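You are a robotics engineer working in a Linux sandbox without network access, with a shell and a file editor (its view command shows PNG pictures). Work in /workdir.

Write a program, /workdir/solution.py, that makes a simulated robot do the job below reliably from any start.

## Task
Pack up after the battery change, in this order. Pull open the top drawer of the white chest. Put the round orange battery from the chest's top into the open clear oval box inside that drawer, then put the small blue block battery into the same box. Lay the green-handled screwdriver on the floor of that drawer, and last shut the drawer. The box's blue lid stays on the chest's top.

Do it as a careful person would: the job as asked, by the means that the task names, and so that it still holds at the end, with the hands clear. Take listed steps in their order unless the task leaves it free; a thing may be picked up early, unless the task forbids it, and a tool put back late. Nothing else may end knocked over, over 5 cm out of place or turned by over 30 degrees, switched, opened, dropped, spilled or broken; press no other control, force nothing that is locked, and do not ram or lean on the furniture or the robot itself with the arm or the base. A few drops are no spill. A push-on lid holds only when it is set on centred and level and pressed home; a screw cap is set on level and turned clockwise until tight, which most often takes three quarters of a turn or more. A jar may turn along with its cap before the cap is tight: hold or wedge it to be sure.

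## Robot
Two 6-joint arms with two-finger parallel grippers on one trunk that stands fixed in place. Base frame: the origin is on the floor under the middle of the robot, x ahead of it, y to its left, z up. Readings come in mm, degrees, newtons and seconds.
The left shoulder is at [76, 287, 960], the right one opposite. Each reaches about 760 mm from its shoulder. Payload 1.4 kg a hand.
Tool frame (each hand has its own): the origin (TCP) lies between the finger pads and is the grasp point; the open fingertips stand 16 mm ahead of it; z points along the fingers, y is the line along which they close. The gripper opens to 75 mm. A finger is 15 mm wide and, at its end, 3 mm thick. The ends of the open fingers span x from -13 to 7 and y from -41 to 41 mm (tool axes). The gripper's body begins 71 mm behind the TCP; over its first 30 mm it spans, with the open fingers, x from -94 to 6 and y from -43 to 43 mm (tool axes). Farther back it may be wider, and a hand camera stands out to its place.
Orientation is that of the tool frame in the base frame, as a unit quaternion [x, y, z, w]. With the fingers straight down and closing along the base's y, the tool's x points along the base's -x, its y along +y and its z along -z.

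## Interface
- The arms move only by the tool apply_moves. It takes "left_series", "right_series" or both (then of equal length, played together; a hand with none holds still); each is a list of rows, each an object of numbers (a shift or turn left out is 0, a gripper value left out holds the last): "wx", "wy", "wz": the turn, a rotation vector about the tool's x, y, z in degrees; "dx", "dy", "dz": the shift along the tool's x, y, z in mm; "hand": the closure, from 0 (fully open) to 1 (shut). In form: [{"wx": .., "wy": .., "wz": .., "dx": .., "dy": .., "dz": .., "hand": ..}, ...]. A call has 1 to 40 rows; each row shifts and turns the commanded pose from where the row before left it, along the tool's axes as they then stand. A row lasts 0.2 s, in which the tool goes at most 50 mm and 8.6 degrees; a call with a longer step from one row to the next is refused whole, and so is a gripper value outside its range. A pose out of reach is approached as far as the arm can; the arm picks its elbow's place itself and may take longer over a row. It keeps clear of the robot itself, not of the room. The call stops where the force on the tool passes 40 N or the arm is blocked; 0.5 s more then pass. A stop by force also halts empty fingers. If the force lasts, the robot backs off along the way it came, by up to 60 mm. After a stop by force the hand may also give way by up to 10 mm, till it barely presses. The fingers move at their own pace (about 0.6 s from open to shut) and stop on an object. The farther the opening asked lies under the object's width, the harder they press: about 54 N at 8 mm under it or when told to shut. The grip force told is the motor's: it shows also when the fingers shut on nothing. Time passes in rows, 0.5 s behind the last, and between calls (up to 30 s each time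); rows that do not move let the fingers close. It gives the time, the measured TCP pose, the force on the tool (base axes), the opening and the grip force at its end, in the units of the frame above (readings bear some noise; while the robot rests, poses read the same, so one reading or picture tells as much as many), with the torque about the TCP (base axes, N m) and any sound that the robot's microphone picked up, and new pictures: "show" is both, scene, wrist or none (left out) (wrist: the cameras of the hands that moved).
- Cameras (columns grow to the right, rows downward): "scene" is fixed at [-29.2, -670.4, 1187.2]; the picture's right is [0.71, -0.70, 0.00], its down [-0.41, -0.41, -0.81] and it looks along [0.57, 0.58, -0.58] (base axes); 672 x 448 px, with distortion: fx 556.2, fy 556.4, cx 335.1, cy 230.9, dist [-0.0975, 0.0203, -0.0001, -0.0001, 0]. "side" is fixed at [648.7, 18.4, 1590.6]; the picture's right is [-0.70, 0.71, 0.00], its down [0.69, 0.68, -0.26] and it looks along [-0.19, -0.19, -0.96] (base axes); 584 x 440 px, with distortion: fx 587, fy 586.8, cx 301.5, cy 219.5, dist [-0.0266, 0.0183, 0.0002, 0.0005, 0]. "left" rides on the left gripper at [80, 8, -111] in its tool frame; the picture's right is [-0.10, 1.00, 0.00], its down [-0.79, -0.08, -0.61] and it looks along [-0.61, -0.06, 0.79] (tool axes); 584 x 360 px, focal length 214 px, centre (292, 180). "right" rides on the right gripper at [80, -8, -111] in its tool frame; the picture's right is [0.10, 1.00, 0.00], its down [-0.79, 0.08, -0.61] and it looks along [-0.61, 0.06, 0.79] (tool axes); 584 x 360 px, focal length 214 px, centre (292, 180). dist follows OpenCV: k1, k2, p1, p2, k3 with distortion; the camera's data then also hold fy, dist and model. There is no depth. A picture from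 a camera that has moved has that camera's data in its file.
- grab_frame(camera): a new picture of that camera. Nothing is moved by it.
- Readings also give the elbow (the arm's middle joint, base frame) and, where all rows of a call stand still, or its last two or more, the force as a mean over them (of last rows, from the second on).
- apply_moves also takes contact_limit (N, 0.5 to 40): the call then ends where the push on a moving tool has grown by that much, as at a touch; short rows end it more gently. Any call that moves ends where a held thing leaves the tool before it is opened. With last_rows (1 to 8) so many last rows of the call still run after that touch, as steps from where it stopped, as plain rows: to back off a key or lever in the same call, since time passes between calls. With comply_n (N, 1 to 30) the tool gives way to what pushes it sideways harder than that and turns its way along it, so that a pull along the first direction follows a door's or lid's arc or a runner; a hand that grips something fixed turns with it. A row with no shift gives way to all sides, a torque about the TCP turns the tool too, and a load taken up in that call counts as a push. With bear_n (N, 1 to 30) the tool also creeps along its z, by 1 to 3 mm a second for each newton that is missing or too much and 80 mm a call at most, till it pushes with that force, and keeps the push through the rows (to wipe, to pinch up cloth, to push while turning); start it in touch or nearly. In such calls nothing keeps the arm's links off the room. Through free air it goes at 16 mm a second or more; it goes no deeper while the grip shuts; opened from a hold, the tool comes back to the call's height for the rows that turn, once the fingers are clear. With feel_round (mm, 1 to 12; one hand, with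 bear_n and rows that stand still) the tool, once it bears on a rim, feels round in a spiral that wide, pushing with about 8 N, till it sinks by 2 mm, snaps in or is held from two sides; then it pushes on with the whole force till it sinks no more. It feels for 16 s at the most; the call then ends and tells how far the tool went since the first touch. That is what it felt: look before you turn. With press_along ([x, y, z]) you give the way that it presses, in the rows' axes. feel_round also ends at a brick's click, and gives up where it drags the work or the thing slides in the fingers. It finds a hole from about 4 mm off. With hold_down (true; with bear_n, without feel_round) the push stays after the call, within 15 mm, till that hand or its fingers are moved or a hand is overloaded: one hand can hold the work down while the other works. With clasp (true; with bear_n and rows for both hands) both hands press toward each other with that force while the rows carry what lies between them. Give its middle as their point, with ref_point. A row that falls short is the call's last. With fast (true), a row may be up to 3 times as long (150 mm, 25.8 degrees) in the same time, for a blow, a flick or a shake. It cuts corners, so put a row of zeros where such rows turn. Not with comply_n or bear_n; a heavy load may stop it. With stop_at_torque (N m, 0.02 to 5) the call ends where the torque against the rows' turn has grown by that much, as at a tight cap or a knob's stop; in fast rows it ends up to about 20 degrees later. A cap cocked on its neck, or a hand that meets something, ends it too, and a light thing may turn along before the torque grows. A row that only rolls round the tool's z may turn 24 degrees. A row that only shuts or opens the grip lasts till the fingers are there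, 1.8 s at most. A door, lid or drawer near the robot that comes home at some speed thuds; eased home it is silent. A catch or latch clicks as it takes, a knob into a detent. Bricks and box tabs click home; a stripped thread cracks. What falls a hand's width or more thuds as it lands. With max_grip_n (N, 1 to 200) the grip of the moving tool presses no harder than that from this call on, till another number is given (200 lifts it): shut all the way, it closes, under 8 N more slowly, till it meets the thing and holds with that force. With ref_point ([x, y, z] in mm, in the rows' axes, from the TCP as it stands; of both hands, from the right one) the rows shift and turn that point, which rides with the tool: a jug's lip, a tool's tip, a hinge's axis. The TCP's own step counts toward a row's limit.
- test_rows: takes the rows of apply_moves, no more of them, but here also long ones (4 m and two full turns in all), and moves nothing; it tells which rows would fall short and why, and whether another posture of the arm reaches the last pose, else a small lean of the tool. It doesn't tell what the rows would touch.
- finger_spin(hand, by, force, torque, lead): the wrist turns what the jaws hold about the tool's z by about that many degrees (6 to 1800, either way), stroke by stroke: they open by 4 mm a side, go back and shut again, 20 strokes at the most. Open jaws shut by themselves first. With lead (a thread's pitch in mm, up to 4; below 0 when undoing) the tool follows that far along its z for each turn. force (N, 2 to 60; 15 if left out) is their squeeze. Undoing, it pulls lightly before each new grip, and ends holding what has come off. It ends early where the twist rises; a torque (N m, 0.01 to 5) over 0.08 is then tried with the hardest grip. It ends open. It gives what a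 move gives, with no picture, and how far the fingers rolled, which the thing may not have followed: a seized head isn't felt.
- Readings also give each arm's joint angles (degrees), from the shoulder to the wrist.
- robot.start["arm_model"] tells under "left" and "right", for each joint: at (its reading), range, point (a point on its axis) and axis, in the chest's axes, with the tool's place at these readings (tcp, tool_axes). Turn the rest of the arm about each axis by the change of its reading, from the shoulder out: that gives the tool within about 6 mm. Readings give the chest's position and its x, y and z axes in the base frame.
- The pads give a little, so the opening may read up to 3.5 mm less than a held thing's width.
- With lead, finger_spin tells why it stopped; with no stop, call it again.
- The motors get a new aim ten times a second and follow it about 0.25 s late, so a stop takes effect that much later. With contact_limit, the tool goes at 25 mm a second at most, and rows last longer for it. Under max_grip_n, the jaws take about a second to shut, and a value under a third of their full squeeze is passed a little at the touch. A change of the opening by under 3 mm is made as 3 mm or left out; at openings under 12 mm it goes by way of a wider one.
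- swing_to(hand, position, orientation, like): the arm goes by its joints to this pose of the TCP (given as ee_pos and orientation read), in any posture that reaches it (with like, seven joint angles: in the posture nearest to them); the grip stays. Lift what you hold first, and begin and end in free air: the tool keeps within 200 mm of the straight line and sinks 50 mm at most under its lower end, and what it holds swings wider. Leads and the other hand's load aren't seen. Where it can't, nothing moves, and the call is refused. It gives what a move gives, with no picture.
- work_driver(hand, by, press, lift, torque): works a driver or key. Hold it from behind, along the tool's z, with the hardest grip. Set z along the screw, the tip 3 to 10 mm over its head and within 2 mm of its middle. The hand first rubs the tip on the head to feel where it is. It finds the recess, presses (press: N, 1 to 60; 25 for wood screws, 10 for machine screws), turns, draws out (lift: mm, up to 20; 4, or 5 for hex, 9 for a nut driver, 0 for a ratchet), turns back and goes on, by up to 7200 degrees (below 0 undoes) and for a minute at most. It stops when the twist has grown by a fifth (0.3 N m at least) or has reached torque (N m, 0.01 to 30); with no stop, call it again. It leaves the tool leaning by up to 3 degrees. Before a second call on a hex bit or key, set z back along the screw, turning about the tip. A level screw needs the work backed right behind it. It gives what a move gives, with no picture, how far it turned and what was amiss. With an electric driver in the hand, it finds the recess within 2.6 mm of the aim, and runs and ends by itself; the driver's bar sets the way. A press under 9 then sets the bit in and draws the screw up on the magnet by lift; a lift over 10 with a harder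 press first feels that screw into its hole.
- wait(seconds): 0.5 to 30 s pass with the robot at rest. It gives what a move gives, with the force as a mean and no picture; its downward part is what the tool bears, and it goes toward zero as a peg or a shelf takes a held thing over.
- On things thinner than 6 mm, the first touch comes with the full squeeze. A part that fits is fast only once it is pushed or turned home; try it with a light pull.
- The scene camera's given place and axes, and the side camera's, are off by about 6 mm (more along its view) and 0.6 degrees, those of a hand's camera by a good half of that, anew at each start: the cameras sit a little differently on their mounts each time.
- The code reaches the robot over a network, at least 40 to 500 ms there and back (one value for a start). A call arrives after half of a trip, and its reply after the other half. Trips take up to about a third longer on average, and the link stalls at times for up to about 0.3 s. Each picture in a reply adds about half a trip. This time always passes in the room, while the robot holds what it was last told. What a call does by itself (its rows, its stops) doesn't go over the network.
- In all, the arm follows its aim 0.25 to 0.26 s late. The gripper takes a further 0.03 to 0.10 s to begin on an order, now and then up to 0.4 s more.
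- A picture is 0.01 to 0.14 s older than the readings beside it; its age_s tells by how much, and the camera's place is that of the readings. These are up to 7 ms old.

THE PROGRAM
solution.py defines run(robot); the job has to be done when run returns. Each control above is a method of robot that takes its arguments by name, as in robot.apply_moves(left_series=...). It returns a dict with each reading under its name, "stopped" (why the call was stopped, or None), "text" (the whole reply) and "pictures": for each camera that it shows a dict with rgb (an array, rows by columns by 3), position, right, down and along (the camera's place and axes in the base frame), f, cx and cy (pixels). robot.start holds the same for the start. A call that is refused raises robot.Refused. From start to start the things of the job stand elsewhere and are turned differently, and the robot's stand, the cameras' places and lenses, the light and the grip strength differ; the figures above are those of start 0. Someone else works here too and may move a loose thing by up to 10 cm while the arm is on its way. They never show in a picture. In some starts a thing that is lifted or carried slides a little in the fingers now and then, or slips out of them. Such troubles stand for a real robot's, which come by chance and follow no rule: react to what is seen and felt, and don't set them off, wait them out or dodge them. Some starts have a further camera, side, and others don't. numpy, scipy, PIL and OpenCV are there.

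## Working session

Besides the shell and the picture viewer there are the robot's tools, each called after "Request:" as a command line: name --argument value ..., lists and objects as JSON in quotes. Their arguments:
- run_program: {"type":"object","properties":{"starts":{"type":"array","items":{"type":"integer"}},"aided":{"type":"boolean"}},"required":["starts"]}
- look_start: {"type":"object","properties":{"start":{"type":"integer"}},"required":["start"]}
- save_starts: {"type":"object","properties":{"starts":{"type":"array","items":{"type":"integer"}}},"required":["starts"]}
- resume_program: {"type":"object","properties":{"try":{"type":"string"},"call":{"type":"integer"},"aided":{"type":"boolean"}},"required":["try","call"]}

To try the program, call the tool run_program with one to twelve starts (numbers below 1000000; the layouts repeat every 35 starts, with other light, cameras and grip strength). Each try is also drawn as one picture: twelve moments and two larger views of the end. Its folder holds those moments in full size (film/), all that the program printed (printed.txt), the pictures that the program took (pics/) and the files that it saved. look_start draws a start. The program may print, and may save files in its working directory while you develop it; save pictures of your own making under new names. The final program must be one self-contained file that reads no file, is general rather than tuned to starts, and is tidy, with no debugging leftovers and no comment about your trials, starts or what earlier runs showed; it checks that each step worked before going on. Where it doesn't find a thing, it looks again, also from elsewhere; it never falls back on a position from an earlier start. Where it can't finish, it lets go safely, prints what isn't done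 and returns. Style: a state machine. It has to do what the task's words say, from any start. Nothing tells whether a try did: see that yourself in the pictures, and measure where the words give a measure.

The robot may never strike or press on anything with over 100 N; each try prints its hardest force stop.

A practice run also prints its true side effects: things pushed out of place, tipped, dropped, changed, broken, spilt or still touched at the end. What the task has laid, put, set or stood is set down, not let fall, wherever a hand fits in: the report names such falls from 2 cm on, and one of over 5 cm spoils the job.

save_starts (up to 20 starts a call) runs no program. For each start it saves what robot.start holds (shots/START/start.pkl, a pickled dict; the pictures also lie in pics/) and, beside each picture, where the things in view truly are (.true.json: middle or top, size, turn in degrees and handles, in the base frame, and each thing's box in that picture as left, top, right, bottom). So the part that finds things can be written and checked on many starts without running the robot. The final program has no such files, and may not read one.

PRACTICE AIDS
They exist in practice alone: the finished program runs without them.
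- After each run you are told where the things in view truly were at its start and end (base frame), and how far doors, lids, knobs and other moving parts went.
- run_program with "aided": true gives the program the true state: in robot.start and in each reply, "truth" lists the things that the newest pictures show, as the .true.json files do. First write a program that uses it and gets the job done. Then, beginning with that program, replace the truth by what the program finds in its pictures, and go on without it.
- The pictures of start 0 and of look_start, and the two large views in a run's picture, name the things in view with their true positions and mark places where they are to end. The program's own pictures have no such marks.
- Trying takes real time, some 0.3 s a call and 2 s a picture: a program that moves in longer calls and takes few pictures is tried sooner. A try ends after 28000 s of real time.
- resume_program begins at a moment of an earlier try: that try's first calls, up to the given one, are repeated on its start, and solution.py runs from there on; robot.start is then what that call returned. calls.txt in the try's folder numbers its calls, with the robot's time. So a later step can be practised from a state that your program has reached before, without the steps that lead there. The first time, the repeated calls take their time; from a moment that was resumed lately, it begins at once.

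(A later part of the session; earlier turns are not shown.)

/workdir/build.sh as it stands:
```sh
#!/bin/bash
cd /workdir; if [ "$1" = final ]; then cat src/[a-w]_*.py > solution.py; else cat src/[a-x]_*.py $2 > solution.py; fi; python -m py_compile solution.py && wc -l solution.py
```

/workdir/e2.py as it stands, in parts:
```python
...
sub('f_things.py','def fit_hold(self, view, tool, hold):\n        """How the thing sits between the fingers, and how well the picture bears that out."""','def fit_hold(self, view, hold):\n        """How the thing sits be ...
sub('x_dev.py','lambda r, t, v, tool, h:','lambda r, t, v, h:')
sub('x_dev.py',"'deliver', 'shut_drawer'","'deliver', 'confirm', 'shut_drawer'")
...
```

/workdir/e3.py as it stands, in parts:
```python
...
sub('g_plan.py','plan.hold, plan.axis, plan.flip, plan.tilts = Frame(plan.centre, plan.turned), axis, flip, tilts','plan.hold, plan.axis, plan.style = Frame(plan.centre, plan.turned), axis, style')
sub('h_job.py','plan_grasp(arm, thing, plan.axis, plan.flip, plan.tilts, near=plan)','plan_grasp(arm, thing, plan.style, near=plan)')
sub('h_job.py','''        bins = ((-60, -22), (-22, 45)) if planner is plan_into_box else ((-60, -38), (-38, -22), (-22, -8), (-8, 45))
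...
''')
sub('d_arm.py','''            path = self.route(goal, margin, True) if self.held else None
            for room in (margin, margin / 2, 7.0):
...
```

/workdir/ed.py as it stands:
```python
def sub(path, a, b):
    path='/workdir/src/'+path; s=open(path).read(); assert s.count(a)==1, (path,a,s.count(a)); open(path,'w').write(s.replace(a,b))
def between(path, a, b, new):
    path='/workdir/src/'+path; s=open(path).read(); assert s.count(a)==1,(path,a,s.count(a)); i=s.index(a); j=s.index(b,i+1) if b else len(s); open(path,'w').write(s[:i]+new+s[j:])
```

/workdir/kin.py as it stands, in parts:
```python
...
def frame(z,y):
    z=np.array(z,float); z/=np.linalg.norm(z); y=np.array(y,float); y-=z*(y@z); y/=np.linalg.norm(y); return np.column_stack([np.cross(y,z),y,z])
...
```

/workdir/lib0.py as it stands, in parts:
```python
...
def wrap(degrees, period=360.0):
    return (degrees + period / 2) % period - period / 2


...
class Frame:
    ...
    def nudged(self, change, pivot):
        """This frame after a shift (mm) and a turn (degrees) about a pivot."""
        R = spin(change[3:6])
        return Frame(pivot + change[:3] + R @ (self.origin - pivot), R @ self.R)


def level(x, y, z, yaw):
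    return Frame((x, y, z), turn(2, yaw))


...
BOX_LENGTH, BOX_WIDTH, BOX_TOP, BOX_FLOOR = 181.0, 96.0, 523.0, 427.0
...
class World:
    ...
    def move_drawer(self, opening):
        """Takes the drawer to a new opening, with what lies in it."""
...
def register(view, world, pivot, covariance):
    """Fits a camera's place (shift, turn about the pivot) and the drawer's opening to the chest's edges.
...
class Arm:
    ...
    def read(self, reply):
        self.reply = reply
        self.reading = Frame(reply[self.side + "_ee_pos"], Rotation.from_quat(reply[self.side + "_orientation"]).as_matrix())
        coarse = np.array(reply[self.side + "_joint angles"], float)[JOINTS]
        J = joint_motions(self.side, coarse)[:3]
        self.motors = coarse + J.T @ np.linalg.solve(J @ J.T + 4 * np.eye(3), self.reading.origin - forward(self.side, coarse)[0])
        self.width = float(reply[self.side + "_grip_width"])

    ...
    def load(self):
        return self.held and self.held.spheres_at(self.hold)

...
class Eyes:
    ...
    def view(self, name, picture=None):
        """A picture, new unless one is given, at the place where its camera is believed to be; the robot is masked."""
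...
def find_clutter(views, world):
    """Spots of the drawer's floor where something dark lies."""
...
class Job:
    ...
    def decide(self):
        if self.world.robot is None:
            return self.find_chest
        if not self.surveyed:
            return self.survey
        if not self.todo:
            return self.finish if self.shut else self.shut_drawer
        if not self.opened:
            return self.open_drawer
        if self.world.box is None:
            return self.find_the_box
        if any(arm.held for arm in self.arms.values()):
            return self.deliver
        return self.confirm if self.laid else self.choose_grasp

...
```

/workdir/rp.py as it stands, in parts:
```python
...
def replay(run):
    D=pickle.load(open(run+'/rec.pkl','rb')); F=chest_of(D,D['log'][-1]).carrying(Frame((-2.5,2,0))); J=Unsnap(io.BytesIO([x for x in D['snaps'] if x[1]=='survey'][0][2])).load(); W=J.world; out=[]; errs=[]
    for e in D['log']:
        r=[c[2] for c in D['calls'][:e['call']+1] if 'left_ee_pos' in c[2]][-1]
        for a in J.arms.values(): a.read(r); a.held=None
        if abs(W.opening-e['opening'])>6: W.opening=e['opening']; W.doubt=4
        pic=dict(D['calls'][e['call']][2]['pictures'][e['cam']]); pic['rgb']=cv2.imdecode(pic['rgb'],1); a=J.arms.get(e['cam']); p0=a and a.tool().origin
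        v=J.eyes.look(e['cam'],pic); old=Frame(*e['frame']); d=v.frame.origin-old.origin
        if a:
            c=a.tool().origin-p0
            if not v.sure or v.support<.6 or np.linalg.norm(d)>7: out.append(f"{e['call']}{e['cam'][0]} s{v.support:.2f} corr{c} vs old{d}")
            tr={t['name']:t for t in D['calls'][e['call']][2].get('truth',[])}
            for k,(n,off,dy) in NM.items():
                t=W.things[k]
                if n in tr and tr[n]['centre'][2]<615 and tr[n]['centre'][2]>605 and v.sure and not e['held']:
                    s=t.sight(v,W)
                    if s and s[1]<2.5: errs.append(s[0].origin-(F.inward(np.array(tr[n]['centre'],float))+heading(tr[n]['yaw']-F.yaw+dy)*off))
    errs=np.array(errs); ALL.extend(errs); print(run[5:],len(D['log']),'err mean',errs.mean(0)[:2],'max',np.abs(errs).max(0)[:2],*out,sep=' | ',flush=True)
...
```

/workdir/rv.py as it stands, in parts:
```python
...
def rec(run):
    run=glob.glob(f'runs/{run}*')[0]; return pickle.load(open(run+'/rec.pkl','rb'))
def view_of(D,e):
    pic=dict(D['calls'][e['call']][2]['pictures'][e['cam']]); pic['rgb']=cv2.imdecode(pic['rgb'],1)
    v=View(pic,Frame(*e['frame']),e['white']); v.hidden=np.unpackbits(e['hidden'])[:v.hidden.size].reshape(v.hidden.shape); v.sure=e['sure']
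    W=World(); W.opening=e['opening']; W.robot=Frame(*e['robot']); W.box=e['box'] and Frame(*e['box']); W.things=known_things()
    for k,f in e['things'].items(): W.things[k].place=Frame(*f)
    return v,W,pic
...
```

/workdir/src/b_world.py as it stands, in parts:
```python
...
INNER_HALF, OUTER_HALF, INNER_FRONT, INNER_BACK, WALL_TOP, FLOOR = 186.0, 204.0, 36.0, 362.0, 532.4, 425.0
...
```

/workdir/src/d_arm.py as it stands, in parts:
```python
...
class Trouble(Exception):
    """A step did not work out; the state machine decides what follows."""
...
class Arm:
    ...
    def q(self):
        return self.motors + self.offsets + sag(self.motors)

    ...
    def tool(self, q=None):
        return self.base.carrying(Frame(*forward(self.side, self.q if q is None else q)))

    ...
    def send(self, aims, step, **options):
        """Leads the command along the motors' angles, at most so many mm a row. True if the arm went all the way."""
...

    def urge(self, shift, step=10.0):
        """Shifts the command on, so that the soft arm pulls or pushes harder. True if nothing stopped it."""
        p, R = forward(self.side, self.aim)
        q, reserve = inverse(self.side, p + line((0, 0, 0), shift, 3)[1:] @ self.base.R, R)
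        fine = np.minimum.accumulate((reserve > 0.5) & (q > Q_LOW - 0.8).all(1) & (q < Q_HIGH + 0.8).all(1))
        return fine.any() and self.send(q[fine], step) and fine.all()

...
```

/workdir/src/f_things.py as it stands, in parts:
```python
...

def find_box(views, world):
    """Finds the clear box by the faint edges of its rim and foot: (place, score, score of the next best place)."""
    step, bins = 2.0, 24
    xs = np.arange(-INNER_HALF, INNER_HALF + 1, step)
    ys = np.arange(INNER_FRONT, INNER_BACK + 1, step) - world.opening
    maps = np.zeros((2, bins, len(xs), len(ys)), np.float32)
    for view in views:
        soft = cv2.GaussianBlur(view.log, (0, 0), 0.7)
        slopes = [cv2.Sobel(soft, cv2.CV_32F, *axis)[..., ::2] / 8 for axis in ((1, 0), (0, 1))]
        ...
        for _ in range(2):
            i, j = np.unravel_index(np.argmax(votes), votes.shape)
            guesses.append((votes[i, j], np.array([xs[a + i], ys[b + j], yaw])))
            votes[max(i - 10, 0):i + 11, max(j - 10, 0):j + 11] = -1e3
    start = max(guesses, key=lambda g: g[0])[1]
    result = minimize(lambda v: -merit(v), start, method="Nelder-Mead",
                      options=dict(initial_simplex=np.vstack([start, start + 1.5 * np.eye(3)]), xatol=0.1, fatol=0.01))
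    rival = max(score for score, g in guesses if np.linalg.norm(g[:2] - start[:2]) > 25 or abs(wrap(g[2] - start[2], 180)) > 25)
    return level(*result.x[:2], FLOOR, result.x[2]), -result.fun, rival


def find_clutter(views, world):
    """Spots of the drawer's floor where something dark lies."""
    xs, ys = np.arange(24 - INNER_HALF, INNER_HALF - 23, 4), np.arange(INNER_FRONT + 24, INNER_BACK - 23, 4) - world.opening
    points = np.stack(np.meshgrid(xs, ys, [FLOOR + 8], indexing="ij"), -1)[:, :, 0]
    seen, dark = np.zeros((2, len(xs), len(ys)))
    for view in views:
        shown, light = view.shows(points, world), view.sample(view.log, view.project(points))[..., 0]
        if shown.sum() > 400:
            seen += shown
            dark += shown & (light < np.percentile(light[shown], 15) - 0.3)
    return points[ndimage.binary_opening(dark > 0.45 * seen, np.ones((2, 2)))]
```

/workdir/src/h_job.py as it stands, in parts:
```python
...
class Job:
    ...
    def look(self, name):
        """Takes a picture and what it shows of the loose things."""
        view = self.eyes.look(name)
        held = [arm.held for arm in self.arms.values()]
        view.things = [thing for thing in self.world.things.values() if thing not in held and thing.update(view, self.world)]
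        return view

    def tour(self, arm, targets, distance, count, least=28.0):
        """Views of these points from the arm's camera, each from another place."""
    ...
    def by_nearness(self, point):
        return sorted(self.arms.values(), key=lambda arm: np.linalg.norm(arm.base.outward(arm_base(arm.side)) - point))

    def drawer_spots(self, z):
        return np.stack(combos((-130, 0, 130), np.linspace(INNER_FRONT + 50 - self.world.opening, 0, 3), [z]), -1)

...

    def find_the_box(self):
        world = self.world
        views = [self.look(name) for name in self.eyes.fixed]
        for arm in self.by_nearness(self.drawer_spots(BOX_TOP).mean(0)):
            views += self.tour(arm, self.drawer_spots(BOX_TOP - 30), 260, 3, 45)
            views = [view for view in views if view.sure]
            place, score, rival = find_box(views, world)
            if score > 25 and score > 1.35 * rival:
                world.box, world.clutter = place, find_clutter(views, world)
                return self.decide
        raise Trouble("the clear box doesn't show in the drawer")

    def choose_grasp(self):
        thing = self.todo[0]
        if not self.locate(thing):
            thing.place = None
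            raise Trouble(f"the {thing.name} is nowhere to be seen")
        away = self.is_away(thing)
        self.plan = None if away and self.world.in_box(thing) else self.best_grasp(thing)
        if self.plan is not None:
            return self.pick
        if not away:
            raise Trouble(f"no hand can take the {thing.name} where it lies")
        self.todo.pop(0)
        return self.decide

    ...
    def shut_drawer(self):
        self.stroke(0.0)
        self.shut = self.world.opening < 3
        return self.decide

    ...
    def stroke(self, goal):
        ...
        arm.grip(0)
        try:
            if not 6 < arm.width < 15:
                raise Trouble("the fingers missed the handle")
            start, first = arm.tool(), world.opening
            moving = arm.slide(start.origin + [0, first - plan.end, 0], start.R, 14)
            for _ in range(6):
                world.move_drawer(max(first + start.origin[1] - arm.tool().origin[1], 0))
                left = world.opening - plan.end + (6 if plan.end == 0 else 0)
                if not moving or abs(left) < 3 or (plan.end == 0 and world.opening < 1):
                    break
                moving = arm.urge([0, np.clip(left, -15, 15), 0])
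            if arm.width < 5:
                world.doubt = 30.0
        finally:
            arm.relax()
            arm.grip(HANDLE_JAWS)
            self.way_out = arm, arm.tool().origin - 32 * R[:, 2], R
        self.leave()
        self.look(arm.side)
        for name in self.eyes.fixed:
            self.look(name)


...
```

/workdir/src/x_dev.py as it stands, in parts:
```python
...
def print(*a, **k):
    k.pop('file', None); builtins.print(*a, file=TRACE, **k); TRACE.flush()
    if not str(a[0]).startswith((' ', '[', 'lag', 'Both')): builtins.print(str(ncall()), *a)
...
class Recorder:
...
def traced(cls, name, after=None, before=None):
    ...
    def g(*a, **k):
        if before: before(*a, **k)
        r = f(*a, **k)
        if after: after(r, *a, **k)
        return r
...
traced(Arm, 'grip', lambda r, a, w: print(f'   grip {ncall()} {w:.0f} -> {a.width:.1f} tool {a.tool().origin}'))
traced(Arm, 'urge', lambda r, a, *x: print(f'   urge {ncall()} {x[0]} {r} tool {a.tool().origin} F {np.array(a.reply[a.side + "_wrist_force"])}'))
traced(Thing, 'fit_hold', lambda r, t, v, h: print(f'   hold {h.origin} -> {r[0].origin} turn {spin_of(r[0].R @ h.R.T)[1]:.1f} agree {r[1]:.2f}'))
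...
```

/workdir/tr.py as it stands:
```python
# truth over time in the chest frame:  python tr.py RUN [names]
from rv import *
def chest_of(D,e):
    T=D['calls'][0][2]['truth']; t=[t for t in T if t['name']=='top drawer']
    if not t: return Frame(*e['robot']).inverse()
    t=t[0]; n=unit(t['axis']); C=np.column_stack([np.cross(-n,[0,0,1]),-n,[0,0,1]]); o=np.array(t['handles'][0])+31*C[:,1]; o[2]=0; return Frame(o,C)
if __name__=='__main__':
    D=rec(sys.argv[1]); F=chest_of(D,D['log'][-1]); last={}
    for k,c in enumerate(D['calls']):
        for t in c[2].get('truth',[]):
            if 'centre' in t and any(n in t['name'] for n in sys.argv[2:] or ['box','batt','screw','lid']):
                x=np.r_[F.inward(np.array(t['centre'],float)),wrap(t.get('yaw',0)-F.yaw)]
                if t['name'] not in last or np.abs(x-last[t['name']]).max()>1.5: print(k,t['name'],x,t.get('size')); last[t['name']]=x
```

View /workdir/v/m.png

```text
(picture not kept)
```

```bash
cd /workdir && export OMP_NUM_THREADS=1 OPENBLAS_NUM_THREADS=1 && grep -n "HALF_WIDTH, DEPTH, TOP =\|^HANDLE =" src/b_world.py && grep -n "scope" src/e_eyes.py && cat > t30.py <<'E'
from tr import *
import inspect
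src=open('src/f_things.py').read(); i=src.index('def find_box'); j=src.index('def find_clutter')
exec(src[i:j].replace('return level(*result.x[:2], FLOOR, result.x[2]), -result.fun, rival','return result.x, -result.fun, max(((s,g) for s,g in guesses if np.linalg.norm(g[:2] - start[:2]) > 25 or abs(wrap(g[2] - start[2], 180)) > 25),key=lambda x:x[0])'))
for run in sorted(glob.glob('runs/01[56]*')):
    D=pickle.load(open(run+'/rec.pkl','rb')); S=[x[0] for x in D['snaps'] if x[1]=='find_the_box'][0]; es=[e for e in D['log'] if e['call']>S and e['sure']][:5]; vs=[]
    for e in es:
        v,W,_=view_of(D,e); c,I,s=register(v,W,v.frame.origin,np.diag(np.r_[[3]*3,[.4]*3,.5]**2)); v.frame=v.frame.nudged(c,v.frame.origin); vs.append(v)
    print(run[5:],find_box(vs,W))
E
python t30.py
```

```text
7:HALF_WIDTH, DEPTH, TOP = 239.0, 386.6, 603.0
9:HANDLE = np.array([2.5, -33, 492])
110:            scope = 2 * spread + np.diag(np.r_[4, 4, 2, [0] * 4] ** 2)
111:            change, information, support = register(view, world, pivot, scope)
113:                best = support.mean() - extra, covariance, spread, (information + np.linalg.inv(scope)) @ change, information, support
015_start12 (array([  33.4, -119.3,   75.5]), np.float64(120.10979461669922), (np.float32(58.761806), array([   0. , -125.4,  123. ])))
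015_start2 (array([  13.4, -184.8,  173.9]), np.float64(121.36864471435547), (np.float32(52.995567), array([  60., -145.,   87.])))
015_start6 (array([-92.6, -26.8, 106.3]), np.float64(100.6477279663086), (np.float32(55.61307), array([-72. , -26.8,  78. ])))
015_start7 (array([ -89.4, -143.4,   67.8]), np.float64(106.94178009033203), (np.float32(55.161366), array([-110. , -140.3,   96. ])))
016_start13 (array([ 43.3, -71.9,  98.4]), np.float64(97.884765625), (np.float32(44.327312), array([ 16. , -87.1, 141. ])))
016_start18 (array([   1.2, -139.3,   99.7]), np.float64(64.6201171875), (np.float32(52.477123), array([  36. , -147.6,   51. ])))
016_start20 (array([-56. , -33.4,  38.8]), np.float64(97.07949829101562), (np.float32(43.790752), array([-72. , -20.8,  66. ])))
016_start22 (array([ -74.5, -106.1,   26.8]), np.float64(76.66014099121094), (np.float32(38.607105), array([-110. ,  -82.5,   84. ])))
016_start29 (array([-109.6, -122.7,  101.3]), np.float64(94.71952819824219), (np.float32(49.191044), array([ -90. , -123.1,   75. ])))
016_start3 (array([-64.8, -76.2, 143.9]), np.float64(95.12965393066406), (np.float32(40.93399), array([-102. ,  -51.6,  147. ])))
016_start31 (array([ -85.7, -160.1,    8.8]), np.float64(100.08668518066406), (np.float32(36.86415), array([ -88. , -185.3,  156. ])))
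016_start6 (array([-93.3, -24.4, 105.5]), np.float64(106.82427978515625), (np.float32(53.438923), array([-72. , -24.8,  78. ])))
```

```bash
cd /workdir && for r in runs/01[56]*; do echo $r; awk '/open_drawer|shut_drawer|urge|!!|stroke/ {print} /grip/ {if (s) print} /open_drawer|shut_drawer/ {s=1} /find_the_box|choose_grasp/ {s=0}' $r/trace.txt | grep -v "stroke .* None" | cut -c1-130 | awk '/shut_drawer/ {p=1} p'; done | head -120
```

```text
runs/015_start12
[178] shut_drawer  cpu 78
   stroke left (19, np.float64(0.0), [0.0, 0.57, -0.82], np.float64(0.0))
   grip 180 30 -> 30.4 tool [  51.4 -476.4 1140.2]
   grip 186 0 -> 9.9 tool [   1.2 -323.2  491. ]
   grip 189 30 -> 29.6 tool [ -1.3 -25.5 493.9]
   !! 195 apply_moves None t: 410.6 left_ee_pos: [202.3, 296.4, 1132.6] left_orientation: [-0.024, 0.92, -0.016, 0.391] left_wrist
   !! 195 apply_moves None t: 410.6 left_ee_pos: [202.3, 296.4, 1132.6] left_orientation: [-0.024, 0.92, -0.016, 0.391] left_wrist
runs/015_start2
[128] shut_drawer  cpu 60
   stroke left (19, np.float64(0.0), [-0.17, 0.63, -0.75], np.float64(0.0))
   grip 130 30 -> 29.6 tool [  91.7 -473.5 1135.6]
   grip 138 0 -> 10.4 tool [   1.6 -324.3  492. ]
   urge 140 [0, np.float64(7.057796142746213), 0] True tool [  2.1 -30.7 490.2] F [-15.1   6.9  17.2]
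   grip 142 30 -> 30.3 tool [  1.1 -30.6 490.6]
runs/015_start6
runs/015_start7
[177] shut_drawer  cpu 77
   stroke left (99, np.float64(0.0), [0.0, 0.64, -0.77], np.float64(19.501308615866037))
   grip 179 30 -> 29.4 tool [  50.9 -534.5 1136.8]
   grip 190 0 -> 10.6 tool [   0.3 -326.4  491.4]
   urge 192 [0, np.float64(3.2022239654975237), 0] True tool [  2.9 -51.9 490.8] F [-6.9  4.2  8.9]
   grip 194 30 -> 30.4 tool [  1.9 -52.  491. ]
[198] shut_drawer  cpu 89
   stroke left (122, np.float64(0.0), [0.0, 0.64, -0.77], np.float64(11.046909065215782))
   stroke right (47, np.float64(0.0), [-0.77, 0.27, -0.58], np.float64(0.0))
   grip 200 30 -> 30.4 tool [ 463.4  -94.7 1142.1]
   grip 207 0 -> 9.0 tool [ -0.  -55.  492.4]
   urge 209 [0, np.float64(7.085722020159466), 0] True tool [  0.2 -31.  491.9] F [-12.4  -6.5  13.4]
   grip 211 30 -> 29.8 tool [ -1.  -33.6 492.7]
runs/016_start13
[181] shut_drawer  cpu 96
   stroke left (19, np.float64(0.0), [0.0, 0.57, -0.82], np.float64(0.0))
   grip 182 30 -> 30.3 tool [-96.6 -87.5 557. ]
   grip 192 0 -> 10.2 tool [   0.8 -322.6  493.5]
   urge 194 [0, np.float64(11.341041710961008), 0] True tool [  1.5 -29.9 491.7] F [-10.6   8.2  16.7]
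   grip 196 30 -> 29.7 tool [ -0.5 -30.2 492.3]
runs/016_start18
[208] shut_drawer  cpu 73
   stroke left (39, np.float64(0.0), [0.17, 0.56, -0.81], np.float64(0.0))
   grip 210 30 -> 29.4 tool [ -11.4 -525.5 1140.9]
   grip 219 0 -> 10.2 tool [   0.9 -324.7  491.3]
   urge 221 [0, np.float64(12.236346244627782), 0] False tool [  0.1 -30.3 488.8] F [-4.9  4.1  5.6]
   grip 223 30 -> 30.1 tool [ -1.3 -30.4 489. ]
runs/016_start20
[168] shut_drawer  cpu 56
   stroke left (38, np.float64(0.0), [-0.17, 0.63, -0.75], np.float64(0.0))
   grip 170 30 -> 29.4 tool [  41.5 -516.6 1135.8]
   grip 177 0 -> 10.6 tool [   1.  -326.3  491.8]
   urge 179 [0, np.float64(7.347020423411436), 0] True tool [  2.1 -26.1 493.1] F [-8.4  4.3  7.8]
   grip 181 30 -> 30.4 tool [  2.1 -27.3 492.1]
runs/016_start22
[139] shut_drawer  cpu 65
   stroke left (19, np.float64(0.0), [0.0, 0.57, -0.82], np.float64(0.0))
   grip 141 30 -> 29.6 tool [  -5.5 -469.3 1133.8]
   grip 148 0 -> 9.9 tool [   1.  -325.9  491.2]
   urge 150 [0, np.float64(9.23562143258107), 0] True tool [  0.6 -29.9 489.4] F [-6.6  4.4  8. ]
   grip 152 30 -> 29.6 tool [  0.5 -28.1 490.7]
runs/016_start29
[149] shut_drawer  cpu 56
   stroke left (53, np.float64(0.0), [0.17, 0.7, -0.7], np.float64(0.0))
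   grip 151 30 -> 29.4 tool [   0.1 -531.5 1144.8]
   grip 163 0 -> 10.8 tool [   1.4 -325.4  491.8]
   urge 165 [0, np.float64(8.229373517147735), 0] False tool [  2.2 -30.7 490. ] F [-3.8  4.4  7.1]
   grip 167 30 -> 29.8 tool [  1.  -30.5 490.5]
runs/016_start3
[162] shut_drawer  cpu 55
   stroke left (122, np.float64(0.0), [-0.17, 0.63, -0.75], np.float64(38.88525968381802))
   grip 164 30 -> 29.9 tool [  50.  -543.1 1145.6]
   grip 173 0 -> 10.1 tool [   0.9 -325.3  491.8]
   urge 175 [0, np.float64(3.814738082580533), 0] True tool [  2.2 -71.2 491.3] F [-5.8  4.2  9.2]
   grip 177 30 -> 29.9 tool [  3.2 -70.  492.1]
[181] shut_drawer  cpu 64
   stroke left (124, np.float64(0.0), [0.0, 0.64, -0.77], np.float64(19.93432975965717))
   stroke right (47, np.float64(0.0), [-0.77, 0.27, -0.58], np.float64(0.0))
   grip 184 30 -> 30.2 tool [ 462. -100. 1144.]
   grip 193 0 -> 9.0 tool [  0.2 -73.2 493.6]
   grip 196 30 -> 29.6 tool [  0.  -31.5 494.3]
runs/016_start31
[146] shut_drawer  cpu 54
   stroke left (31, np.float64(0.0), [0.17, 0.56, -0.81], np.float64(0.0))
   grip 148 30 -> 30.0 tool [ -18.1 -520.5 1139.2]
   grip 158 0 -> 10.0 tool [   0.2 -322.9  491.2]
   urge 160 [0, np.float64(7.664011162535246), 0] True tool [ -6.4 -26.9 490.7] F [-5.8  7.1  7.2]
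   grip 162 30 -> 30.0 tool [ -7.2 -27.2 490.8]
runs/016_start6
[157] shut_drawer  cpu 61
   stroke left (86, np.float64(25.0), [0.17, 0.75, -0.63], np.float64(0.0))
   grip 159 30 -> 30.2 tool [  46.9 -529.9 1137.5]
   grip 169 0 -> 10.9 tool [  26.3 -319.6  491.1]
   grip 172 30 -> 30.2 tool [ 26.3 -31.6 489.8]
[176] shut_drawer  cpu 72
   stroke left (66, np.float64(25.0), [0.17, 0.7, -0.7], np.float64(0.0))
   stroke right (47, np.float64(0.0), [-0.77, 0.27, -0.58], np.float64(0.0))
   grip 178 30 -> 30.2 tool [ 469.2 -109.2 1137.6]
   grip 185 0 -> 9.0 tool [  0.7 -32.9 492.9]
   !! 187 apply_moves stopped in row 2 (right hand): the force on the tool passed its limit at 40 N (the readings are from after t
   !! 187 apply_moves stopped in row 2 (right hand): the force on the tool passed its limit at 40 N (the readings are from after t
   urge 187 [0, np.float64(8.935040107393405), 0] False tool [  1.  -31.8 492.7] F [-4.  -2.   3.1]
   grip 189 30 -> 30.0 tool [  0.7 -33.  492.7]
```

```bash
cd /workdir && export OMP_NUM_THREADS=1 OPENBLAS_NUM_THREADS=1 && python - <<'E'
from ed import *
between('h_job.py','    def find_the_box(self):','    def choose_grasp','''    def find_the_box(self):
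        """Gathers views of the drawer until one place for the box stands out from all others."""
        world = self.world
        views = [self.look(name) for name in self.eyes.fixed]
        for arm in 2 * self.by_nearness(self.drawer_spots(BOX_TOP).mean(0)):
            views += self.tour(arm, self.drawer_spots(BOX_TOP - 30), 260, 3, 45)
            views = [view for view in views if view.sure]
            place, score, rival = find_box(views, world)
            if score > 25 and score - rival > min(0.35 * rival, 6 * np.sqrt(len(views))):
                world.box, world.clutter = place, find_clutter(views, world)
                return self.decide
        raise Trouble("the clear box doesn't show in the drawer")

''')
between('h_job.py','                left = world.opening - plan.end + (6','            if arm.width < 5:','''                left = world.opening - plan.end
                if not moving or abs(left) < 3:
                    break
                moving = arm.urge([0, np.clip(left, -15, 15), 0])
            if plan.end == 0 and moving:
                arm.urge([0, 14, 0], contact_limit=14)
                world.move_drawer(max(first + start.origin[1] - arm.tool().origin[1], 0))
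''')
sub('h_job.py','self.shut = self.world.opening < 3','self.shut = self.world.opening < min(2 + self.visits["shut_drawer", 0], 5)')
sub('d_arm.py','def urge(self, shift, step=10.0):','def urge(self, shift, **options):')
sub('d_arm.py','self.send(q[fine], step) and fine.all()','self.send(q[fine], 10, **options) and fine.all()')
sub('x_dev.py',"traced(Arm, 'urge', lambda r, a, *x:","traced(Arm, 'urge', lambda r, a, *x, **k:")
E
./build.sh
```

```text
2072 solution.py
```

Request:
run_program --starts '[11,24,23,1,4,5,8,14]' --aided true

```text
start 11: the program ran to its end; ended at 328 s after 154 calls; force stops 0; side effects: none; picture: runs/017_start11/film.png
truly, at the start (base frame, mm): top drawer middle [557.0, -144.0, 464.0], slid to 0.0 (shut 0.0, open 300.0); zinc-carbon battery middle [631.0, -79.0, 610.0], turned -6.0 degrees; block battery middle [421.0, -144.0, 612.0], turned -45.0 degrees; cross-head screwdriver middle [486.0, -272.0, 612.0], turned -6.0 degrees
truly, at the end (base frame, mm): top drawer middle [557.0, -144.0, 464.0], slid to 0.2 (shut 0.0, open 300.0)
truly, parts that move: top drawer slides from 0 (shut) to 300 (open) mm: 0 at the start, 0 to 281.4 on the way, 0.2 at the end; drawer lock turns from 0 (shut) to 90 (open) degrees: -0 at the start, -0 to -0 on the way, -0 at the end; middle drawer slides from 0 (shut) to 300 (open) mm: 0 at the start, 0 to 0 on the way, 0 at the end; bottom drawer slides from 0 (shut) to 300 (open) mm: 0 at the start, 0 to 0 on the way, 0 at the end; locking bar slides from 0 (shut) to 4 (open) mm: -0 at the start, -0 to -0 on the way, -0 at the end

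start 24: the program ran to its end; ended at 376 s after 170 calls; force stops 0; side effects: none; picture: runs/017_start24/film.png
truly, at the start (base frame, mm): top drawer middle [628.0, -214.0, 464.0], slid to 0.0 (shut 0.0, open 300.0); zinc-carbon battery middle [655.0, -192.0, 610.0], turned 116.0 degrees; block battery middle [492.0, -215.0, 612.0], turned -45.0 degrees; cross-head screwdriver middle [585.0, -335.0, 612.0], turned -30.0 degrees
truly, at the end (base frame, mm): top drawer middle [627.0, -214.0, 464.0], slid to 0.8 (shut 0.0, open 300.0)
truly, parts that move: top drawer slides from 0 (shut) to 300 (open) mm: 0 at the start, 0 to 293 on the way, 0.8 at the end; drawer lock turns from 0 (shut) to 90 (open) degrees: -0 at the start, -0 to -0 on the way, -0 at the end; middle drawer slides from 0 (shut) to 300 (open) mm: 0 at the start, 0 to 0 on the way, 0 at the end; bottom drawer slides from 0 (shut) to 300 (open) mm: 0 at the start, 0 to 0 on the way, 0 at the end; locking bar slides from 0 (shut) to 4 (open) mm: -0 at the start, -0 to -0 on the way, -0 at the end

start 23: the program ran to its end; ended at 312 s after 160 calls; force stops 0; side effects: none; picture: runs/017_start23/film.png
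truly, at the start (base frame, mm): top drawer middle [628.0, 281.0, 464.0], slid to 0.0 (shut 0.0, open 300.0); zinc-carbon battery middle [614.0, 416.0, 610.0], turned -171.0 degrees; block battery middle [492.0, 280.0, 612.0], turned -45.0 degrees; cross-head screwdriver middle [486.0, 172.0, 612.0], turned -118.0 degrees
truly, at the end (base frame, mm): top drawer middle [628.0, 281.0, 464.0], slid to -0.0 (shut 0.0, open 300.0)
truly, parts that move: top drawer slides from 0 (shut) to 300 (open) mm: 0 at the start, 0 to 292.2 on the way, -0 at the end; drawer lock turns from 0 (shut) to 90 (open) degrees: -0 at the start, -0 to -0 on the way, -0 at the end; middle drawer slides from 0 (shut) to 300 (open) mm: 0 at the start, 0 to 0 on the way, 0 at the end; bottom drawer slides from 0 (shut) to 300 (open) mm: 0 at the start, 0 to 0 on the way, 0 at the end; locking bar slides from 0 (shut) to 4 (open) mm: -0 at the start, -0 to -0 on the way, -0 at the end
77 pick: the blue battery lies differently now

start 1: the program ran to its end; ended at 347 s after 150 calls; force stops 0; side effects: none; picture: runs/017_start1/film.png
truly, at the start (base frame, mm): top drawer middle [628.0, -144.0, 464.0], slid to 0.0 (shut 0.0, open 300.0); zinc-carbon battery middle [684.0, -106.0, 610.0], turned 14.0 degrees; block battery middle [492.0, -144.0, 612.0], turned -45.0 degrees; cross-head screwdriver middle [534.0, -219.0, 612.0], turned 80.0 degrees
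truly, at the end (base frame, mm): top drawer middle [628.0, -144.0, 464.0], slid to 0.0 (shut 0.0, open 300.0)
truly, parts that move: top drawer slides from 0 (shut) to 300 (open) mm: 0 at the start, 0 to 293.4 on the way, 0 at the end; drawer lock turns from 0 (shut) to 90 (open) degrees: -0 at the start, -0 to -0 on the way, -0 at the end; middle drawer slides from 0 (shut) to 300 (open) mm: 0 at the start, 0 to 0 on the way, 0 at the end; bottom drawer slides from 0 (shut) to 300 (open) mm: 0 at the start, 0 to 0 on the way, 0 at the end; locking bar slides from 0 (shut) to 4 (open) mm: -0 at the start, -0 to -0 on the way, -0 at the end

start 4: the program ran to its end; ended at 280 s after 141 calls; force stops 0; side effects: none; picture: runs/017_start4/film.png
truly, at the start (base frame, mm): top drawer middle [392.0, -545.0, 464.0], slid to 0.0 (shut 0.0, open 300.0); zinc-carbon battery middle [368.0, -574.0, 610.0], turned -79.0 degrees; block battery middle [296.0, -450.0, 612.0], turned -90.0 degrees; cross-head screwdriver middle [247.0, -567.0, 612.0], turned 177.0 degrees; blue box lid middle [490.0, -660.0, 608.0], turned -180.0 degrees
truly, at the end (base frame, mm): top drawer middle [392.0, -545.0, 464.0], slid to -0.0 (shut 0.0, open 300.0); zinc-carbon battery middle [426.0, -706.0, 435.0], turned 50.0 degrees; block battery middle [355.0, -641.0, 441.0], turned 58.0 degrees; cross-head screwdriver middle [447.0, -544.0, 434.0], turned 122.0 degrees
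truly, parts that move: top drawer slides from 0 (shut) to 300 (open) mm: 0 at the start, 0 to 287.9 on the way, -0 at the end; drawer lock turns from 0 (shut) to 90 (open) degrees: -0 at the start, -0 to -0 on the way, -0 at the end; middle drawer slides from 0 (shut) to 300 (open) mm: 0 at the start, 0 to 0 on the way, 0 at the end; bottom drawer slides from 0 (shut) to 300 (open) mm: 0 at the start, 0 to 0 on the way, 0 at the end
81 deliver: the blue battery doesn't fit in this way

start 5: the program ran to its end; ended at 338 s after 157 calls; force stops 0; side effects: none; picture: runs/017_start5/film.png
truly, at the start (base frame, mm): top drawer middle [628.0, -73.0, 464.0], slid to 0.0 (shut 0.0, open 300.0); zinc-carbon battery middle [550.0, 0.0, 610.0], turned 58.0 degrees; block battery middle [492.0, -74.0, 612.0], turned -45.0 degrees; cross-head screwdriver middle [541.0, -234.0, 612.0], turned 81.0 degrees
truly, at the end (base frame, mm): top drawer middle [628.0, -73.0, 464.0], slid to 0.2 (shut 0.0, open 300.0)
truly, parts that move: top drawer slides from 0 (shut) to 300 (open) mm: 0 at the start, 0 to 290.9 on the way, 0.2 at the end; drawer lock turns from 0 (shut) to 90 (open) degrees: -0 at the start, -0 to -0 on the way, -0 at the end; middle drawer slides from 0 (shut) to 300 (open) mm: 0 at the start, 0 to 0 on the way, 0 at the end; bottom drawer slides from 0 (shut) to 300 (open) mm: 0 at the start, 0 to 0 on the way, 0 at the end; locking bar slides from 0 (shut) to 4 (open) mm: -0 at the start, -0 to -0 on the way, -0 at the end

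start 8: the program ran to its end; ended at 426 s after 209 calls; force stops 0; side effects: none; picture: runs/017_start8/film.png
truly, at the start (base frame, mm): top drawer middle [698.0, -73.0, 464.0], slid to 0.0 (shut 0.0, open 300.0); zinc-carbon battery middle [663.0, 53.0, 610.0], turned 65.0 degrees; block battery middle [563.0, -74.0, 612.0], turned -45.0 degrees; cross-head screwdriver middle [645.0, -124.0, 612.0], turned -152.0 degrees; drawer lock middle [748.0, 146.0, 561.0], turned to -0.0 degrees (shut 0.0, open 90.0)
truly, at the end (base frame, mm): top drawer middle [698.0, -73.0, 464.0], slid to 0.0 (shut 0.0, open 300.0)
truly, parts that move: top drawer slides from 0 (shut) to 300 (open) mm: 0 at the start, 0 to 291.4 on the way, 0 at the end; drawer lock turns from 0 (shut) to 90 (open) degrees: -0 at the start, -0 to -0 on the way, -0 at the end; middle drawer slides from 0 (shut) to 300 (open) mm: 0 at the start, 0 to 0 on the way, 0 at the end; bottom drawer slides from 0 (shut) to 300 (open) mm: 0 at the start, 0 to 0 on the way, 0 at the end; locking bar slides from 0 (shut) to 4 (open) mm: -0 at the start, -0 to -0 on the way, -0 at the end

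start 14: the program ran to its end; ended at 307 s after 148 calls; force stops 0; side effects: none; picture: runs/017_start14/film.png
truly, at the start (base frame, mm): top drawer middle [663.0, -108.0, 464.0], slid to 0.0 (shut 0.0, open 300.0); zinc-carbon battery middle [639.0, 33.0, 610.0], turned -176.0 degrees; block battery middle [527.0, -109.0, 612.0], turned -45.0 degrees; cross-head screwdriver middle [615.0, -203.0, 612.0], turned -174.0 degrees
truly, at the end (base frame, mm): top drawer middle [663.0, -108.0, 464.0], slid to 0.3 (shut 0.0, open 300.0)
truly, parts that move: top drawer slides from 0 (shut) to 300 (open) mm: 0 at the start, 0 to 294.3 on the way, 0.3 at the end; drawer lock turns from 0 (shut) to 90 (open) degrees: -0 at the start, -0 to -0 on the way, -0 at the end; middle drawer slides from 0 (shut) to 300 (open) mm: 0 at the start, 0 to 0 on the way, 0 at the end; bottom drawer slides from 0 (shut) to 300 (open) mm: 0 at the start, 0 to 0 on the way, 0 at the end; locking bar slides from 0 (shut) to 4 (open) mm: -0 at the start, -0 to -0 on the way, -0 at the end
```

```bash
cd /workdir && export OMP_NUM_THREADS=1 OPENBLAS_NUM_THREADS=1 && python audit.py 017; python t27.py 017; grep -h "urge" runs/017*/trace.txt | cut -c1-120; awk '/^\[7[0-9]\]|^\[6[0-9]\]/ {p=1} p' runs/017_start4/trace.txt | head -50 | cut -c1-200
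```

```text
017_start1 DONE box[-117, 154, -98]; zinc- z435 in; block z437 in; cross z434 out; falls r77,r89,r0; trim max 4.5 n>3 2; unsure 0 noroute 4 stops 1 relay 0 cpu 78
      !! 143 apply_moves stopped in row 1 (left hand): the force on the tool changed by as much as was asked; the commanded pose now lies on the row's line,
017_start11 DONE box[-44, 283, 38]; zinc- z435 in; block z437 in; cross z434 out; falls r60,l70,r0; trim max 2.6 n>3 0; unsure 0 noroute 4 stops 1 relay 0 cpu 76
      !! 147 apply_moves stopped in row 3 (left hand): the force on the tool changed by as much as was asked; the commanded pose now lies on the row's line,
017_start14 DONE box[11, 221, 59]; zinc- z435 in; block z437 in; cross z434 out; falls l35,r42,r3; trim max 3.1 n>3 1; unsure 0 noroute 2 stops 1 relay 0 cpu 61
      !! 141 apply_moves stopped in row 2 (left hand): the force on the tool changed by as much as was asked; the commanded pose now lies on the row's line,
017_start23 DONE box[-47, 212, -33]; zinc- z435 in; block z437 in; cross z434 out; falls l17,l36,l2; trim max 3.4 n>3 1; unsure 0 noroute 1 stops 1 relay 0 cpu 61
      !! 153 apply_moves stopped in row 2 (left hand): the force on the tool changed by as much as was asked; the commanded pose now lies on the row's line,
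017_start24 DONE box[-121, 146, 80]; zinc- z435 in; block z437 in; cross z434 out; falls r67,r57,r2; trim max 1.7 n>3 0; unsure 0 noroute 2 stops 2 relay 0 cpu 67
      !! 147 apply_moves stopped in row 1 (left hand): the force on the tool changed by as much as was asked; the commanded pose now lies on the row's line,
      !! 163 apply_moves stopped in row 1 (left hand): the force on the tool changed by as much as was asked; the commanded pose now lies on the row's line,
017_start4 DONE box[1, 278, -53]; zinc- z435 in; block z441 in; cross z434 out; falls r47,r66,r2; trim max 2.5 n>3 0; unsure 0 noroute 2 stops 0 relay 0 cpu 60
017_start5 DONE box[-15, 159, 29]; zinc- z435 in; block z441 in; cross z434 out; falls l26,l30,r0; trim max 5.6 n>3 5; unsure 0 noroute 3 stops 1 relay 0 cpu 82
      !! 150 apply_moves stopped in row 1 (left hand): the force on the tool changed by as much as was asked; the commanded pose now lies on the row's line,
017_start8 DONE box[-6, 241, -36]; zinc- z453 in; block z437 in; cross z434 out; falls l61,r74,r0,l0; trim max 1.8 n>3 0; unsure 0 noroute 2 stops 1 relay 1 cpu 77
      !! 202 apply_moves stopped in row 2 (left hand): the force on the tool changed by as much as was asked; the commanded pose now lies on the row's line,
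017_start1 11c(-3,-4,-0) 34d(7,1,-0) 60c*(1,4,0) 91b*(5,-6,3) 121d*(3,-2,-4)
017_start11 6b(4,-1,-0) 13c(8,4,-0) 13d(3,4,-0) 34b(3,1,-0) 38b(5,2,-0) 44c(5,4,-0) 46c(5,5,-0) 56c*(5,1,0) 59c*(4,-3,3) 76b(4,-1,-0) 123d*(2,-1,-4)
017_start14 11c(1,-4,-0) 13c(1,-4,-0) 34c(4,-3,-0) 36c(3,-3,-0) 38c(3,-3,-0) 55c*(3,0,-3) 81d(4,-1,-0) 84b*(4,3,6) 102d(4,1,-0) 104d(4,2,-0) 113d*(4,2,2) 116d*(1,-3,2)
017_start23 55c*(6,-3,-5) 77d(3,-2,-0) 123d*(3,-2,-4)
017_start24 126d*(2,-1,-4)
017_start4 11c(-1,-6,-0) 11d(-1,-4,-0) 45c(3,-1,-0) 80b*(2,-5,-2) 82b*(2,-19,-0) 85b*(-19,-4,-5) 111d*(1,-1,6)
017_start5 43d(4,0,-0) 52d(4,-1,-0) 73b(5,-2,-0) 73d(5,-2,-0) 75b(5,-2,-0) 75d(4,-2,-0) 86b*(9,-3,-2) 86d(4,-1,-0) 90b*(-1,-4,-5) 109d(4,-3,-0) 111d(4,-3,-0) 124d*(2,-3,2) 127d*(3,-0,6)
017_start8 8b(3,-4,4) 11b(4,-2,-0) 13c(3,-2,-0) 13b(5,-1,-0) 35b(4,-1,-0) 40c(5,-2,-0) 40d(5,-1,-0) 57c*(-1,-4,2) 60c*(8,5,-4) 117d(4,-1,-0) 136d*(3,4,2) 151d(4,-2,-0) 154d(5,-3,-0) 172d*(3,-2,1) 175d*(2,-2,2)
   urge 24 [0, np.float64(-7.964222225146273), 0] True tool [   0.6 -327.5  494.5] F [ 4.  -4.6  0.8]
   urge 143 [0, 14, 0] False tool [  1.6 -32.3 492. ] F [ 3.2 -1.8 -0.1]
   urge 24 [0, np.float64(-9.246894487256952), 0] True tool [  -0.6 -316.5  493. ] F [ 2.8 -4.9  1. ]
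   urge 146 [0, np.float64(10.379149267456455), 0] True tool [  1.  -32.7 490.5] F [-4.9  4.6  8.5]
   urge 147 [0, 14, 0] False tool [  2.6 -32.7 490.8] F [ 5.1 -2.1 -1.7]
   urge 24 [0, np.float64(-5.140892507885155), 0] True tool [   3.1 -329.2  493.1] F [ 2.8 -4.  -0.4]
   urge 141 [0, 14, 0] False tool [  4.5 -31.6 492.7] F [ 3.6 -1.9  0.7]
   urge 23 [0, np.float64(-11.369609168334478), 0] True tool [   4.2 -329.7  492.8] F [ 1.7 -7.9  5.7]
   urge 153 [0, 14, 0] False tool [  2.  -33.4 492.3] F [1.7 1.8 0.3]
   urge 31 [0, np.float64(-6.265278002443154), 0] True tool [   4.4 -328.2  492.4] F [ 1.7 -6.2 -0.3]
   urge 146 [0, np.float64(3.109241431171256), 0] True tool [  1.5 -33.7 491. ] F [-2.6  2.6  4.1]
   urge 147 [0, 14, 0] False tool [  1.  -32.5 490.9] F [ 1.8 -1.9 -0.6]
   urge 163 [0, 14, 0] False tool [  0.7 -35.6 492.8] F [-2.6  3.   4.1]
   urge 26 [0, np.float64(-9.925897211901543), 0] True tool [   2.5 -326.2  492.2] F [ 0.6 -8.1  3.3]
   urge 134 [0, 14, 0] True tool [  1.9 -29.2 492.2] F [-4.9 10.5  9.5]
   urge 150 [0, 14, 0] False tool [ 27.1 -30.  492.1] F [ 4.4 -0.8  0.2]
   urge 23 [0, np.float64(-7.390485675602918), 0] True tool [   4.9 -329.8  494.8] F [ 2.9 -3.9  1.3]
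   urge 202 [0, 14, 0] False tool [  0.5 -30.4 491. ] F [ 5.1 -1.5 -2.5]
[64] confirm orange battery cpu 25
   look 65 right sure 0.80 open 288.3 doubt 2.2 orange [ -3.8 -30.5 431.9] -175 ±4.3;
[65] choose_grasp blue battery cpu 25
   look 66 scene sure 0.79 open 288.3  blue b [ 91.5  45.7 611.7] 3 ±3.6; screwd [ 98.2 166.8 611.8] -3 ±1.5;
   grasp right cost 0 [ 1.2  0.  -1.5 -0.2  1.5] p [ 96.   46.  619.2] fall 0 ('axis', 1, 'total', 35, '')
[66] pick blue battery cpu 32
   grip 67 50 -> 50.0 tool [ 42.1 -36.7 561.8]
   look 70 right sure 0.81 open 288.4 doubt 1.8 blue b [ 93.   47.4 611.7] 0 ±1.5; screwd [ 97.8 167.3 611.8] -3 ±1.6;
    plan_grasp right cost 1 [ 1.2 -0.  -3.7 -0.1  1.5] p [ 97.5  47.7 619.2] fall 0
   look 72 right sure 0.77 open 288.4 doubt 1.7 blue b [ 93.3  47.3 611.7] 0 ±1.5; screwd [ 97.4 167.4 611.8] -3 ±1.6;
    plan_grasp right cost 1 [ 1.3  0.  -4.1  0.1  1.5] p [ 97.9  47.6 619.2] fall 0
   trim 73 [ 0.1  0.8 -0.4] at [ 97.8  47.6 629.2]
   trim 74 [ 0.7 -0.1  0.9] at [ 97.9  47.6 619.2]
   grip 75 0 -> 25.8 tool [ 98.3  47.8 620. ]
[76] deliver blue battery cpu 33
   look 77 right sure 0.86 open 288.5 doubt 1.7 screwd [ 96.8 167.4 611.8] -3 ±1.6;
   hold [-4.9  0.   7.3] -> [-7.   0.   9.6] turn 9.6 agree 0.98
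   look 80 right sure 0.90 open 288.4 doubt 1.8
   hold [-7.   0.   9.6] -> [-19.8   0.    5.9] turn 36.0 agree 0.73
   box [ -23.9 -102.   425. ] 0.3 score 10 rival 8
    plan_into_box None
deliver: the blue battery doesn't fit in this way
[81] recover blue battery cpu 35
[81] deliver blue battery cpu 35
   look 82 right sure 0.86 open 288.3 doubt 1.6
   hold [-19.8   0.    5.9] -> [-25.   0.  11.] turn 0.1 agree 0.87
   look 85 right sure 0.85 open 288.4 doubt 2.1
   hold [-25.   0.  11.] -> [-11.4   0.   15. ] turn -29.9 agree 0.85
   box [  2.5 -12.9 425. ] 127.2 score 16 rival 11
    plan_into_box right cost 37 [  72.3   12.6 -171.7  -34.7   -0.5    1.     4.1] p [ 34.9 -41.8 517.3] fall 66
   trim 87 [-0.3  0.7 -0.2] at [ 33.  -47.5 572.3]
   trim 92 [ 0.3 -0.4 -0.3] at [ 34.1 -44.1 539.3]
   trim 93 [ 0.3 -0.3 -0. ] at [ 34.9 -41.8 517.3]
   grip 94 32 -> 31.8 tool [ 34.7 -41.5 517.2]
[95] confirm blue battery cpu 37
   look 96 right sure 0.83 open 288.6 doubt 2.0 blue b [ 35.4 -50.8 447.3] 88 ±1.9;
[96] choose_grasp screwdriver cpu 37
   look 97 scene sure 0.81 open 288.6  screwd [ 96.8 167.4 611.8] -3 ±1.6;
   grasp right cost 0 [ 0.2  0.  -2.3 12.2  0.9] p [113.9 166.6 619. ] fall 0 ('axis', 1, 'total', 2, '')
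[97] pick screwdriver cpu 49
   grip 98 42 -> 41.8 tool [ 34.3 -45.2 571.2]
   look 101 right sure 0.93 open 288.5 doubt 2.0 screwd [ 97.2 166.6 611.8] -3 ±1.6;
    plan_grasp right cost 0 [ 0.3 -0.  -1.9 12.1  0.9] p [114.1 165.9 619. ] fall 0
   look 103 right sure 0.93 open 288.5 doubt 1.9 screwd [ 96.7 167.  611.8] -3 ±1.6;
    plan_grasp right cost 0 [ 0.3 -0.  -2.  12.   0.9] p [113.6 166.3 619. ] fall 0
   trim 104 [-0.9  0.5  0.3] at [113.6 166.3 629. ]
   trim 105 [ 0.5 -0.2  0.7] at [113.6 166.3 619. ]
   grip 106 0 -> 17.2 tool [114.  166.6 619.8]
[107] deliver screwdriver cpu 51
   look 108 right sure 0.91 open 288.5 doubt 1.7
```

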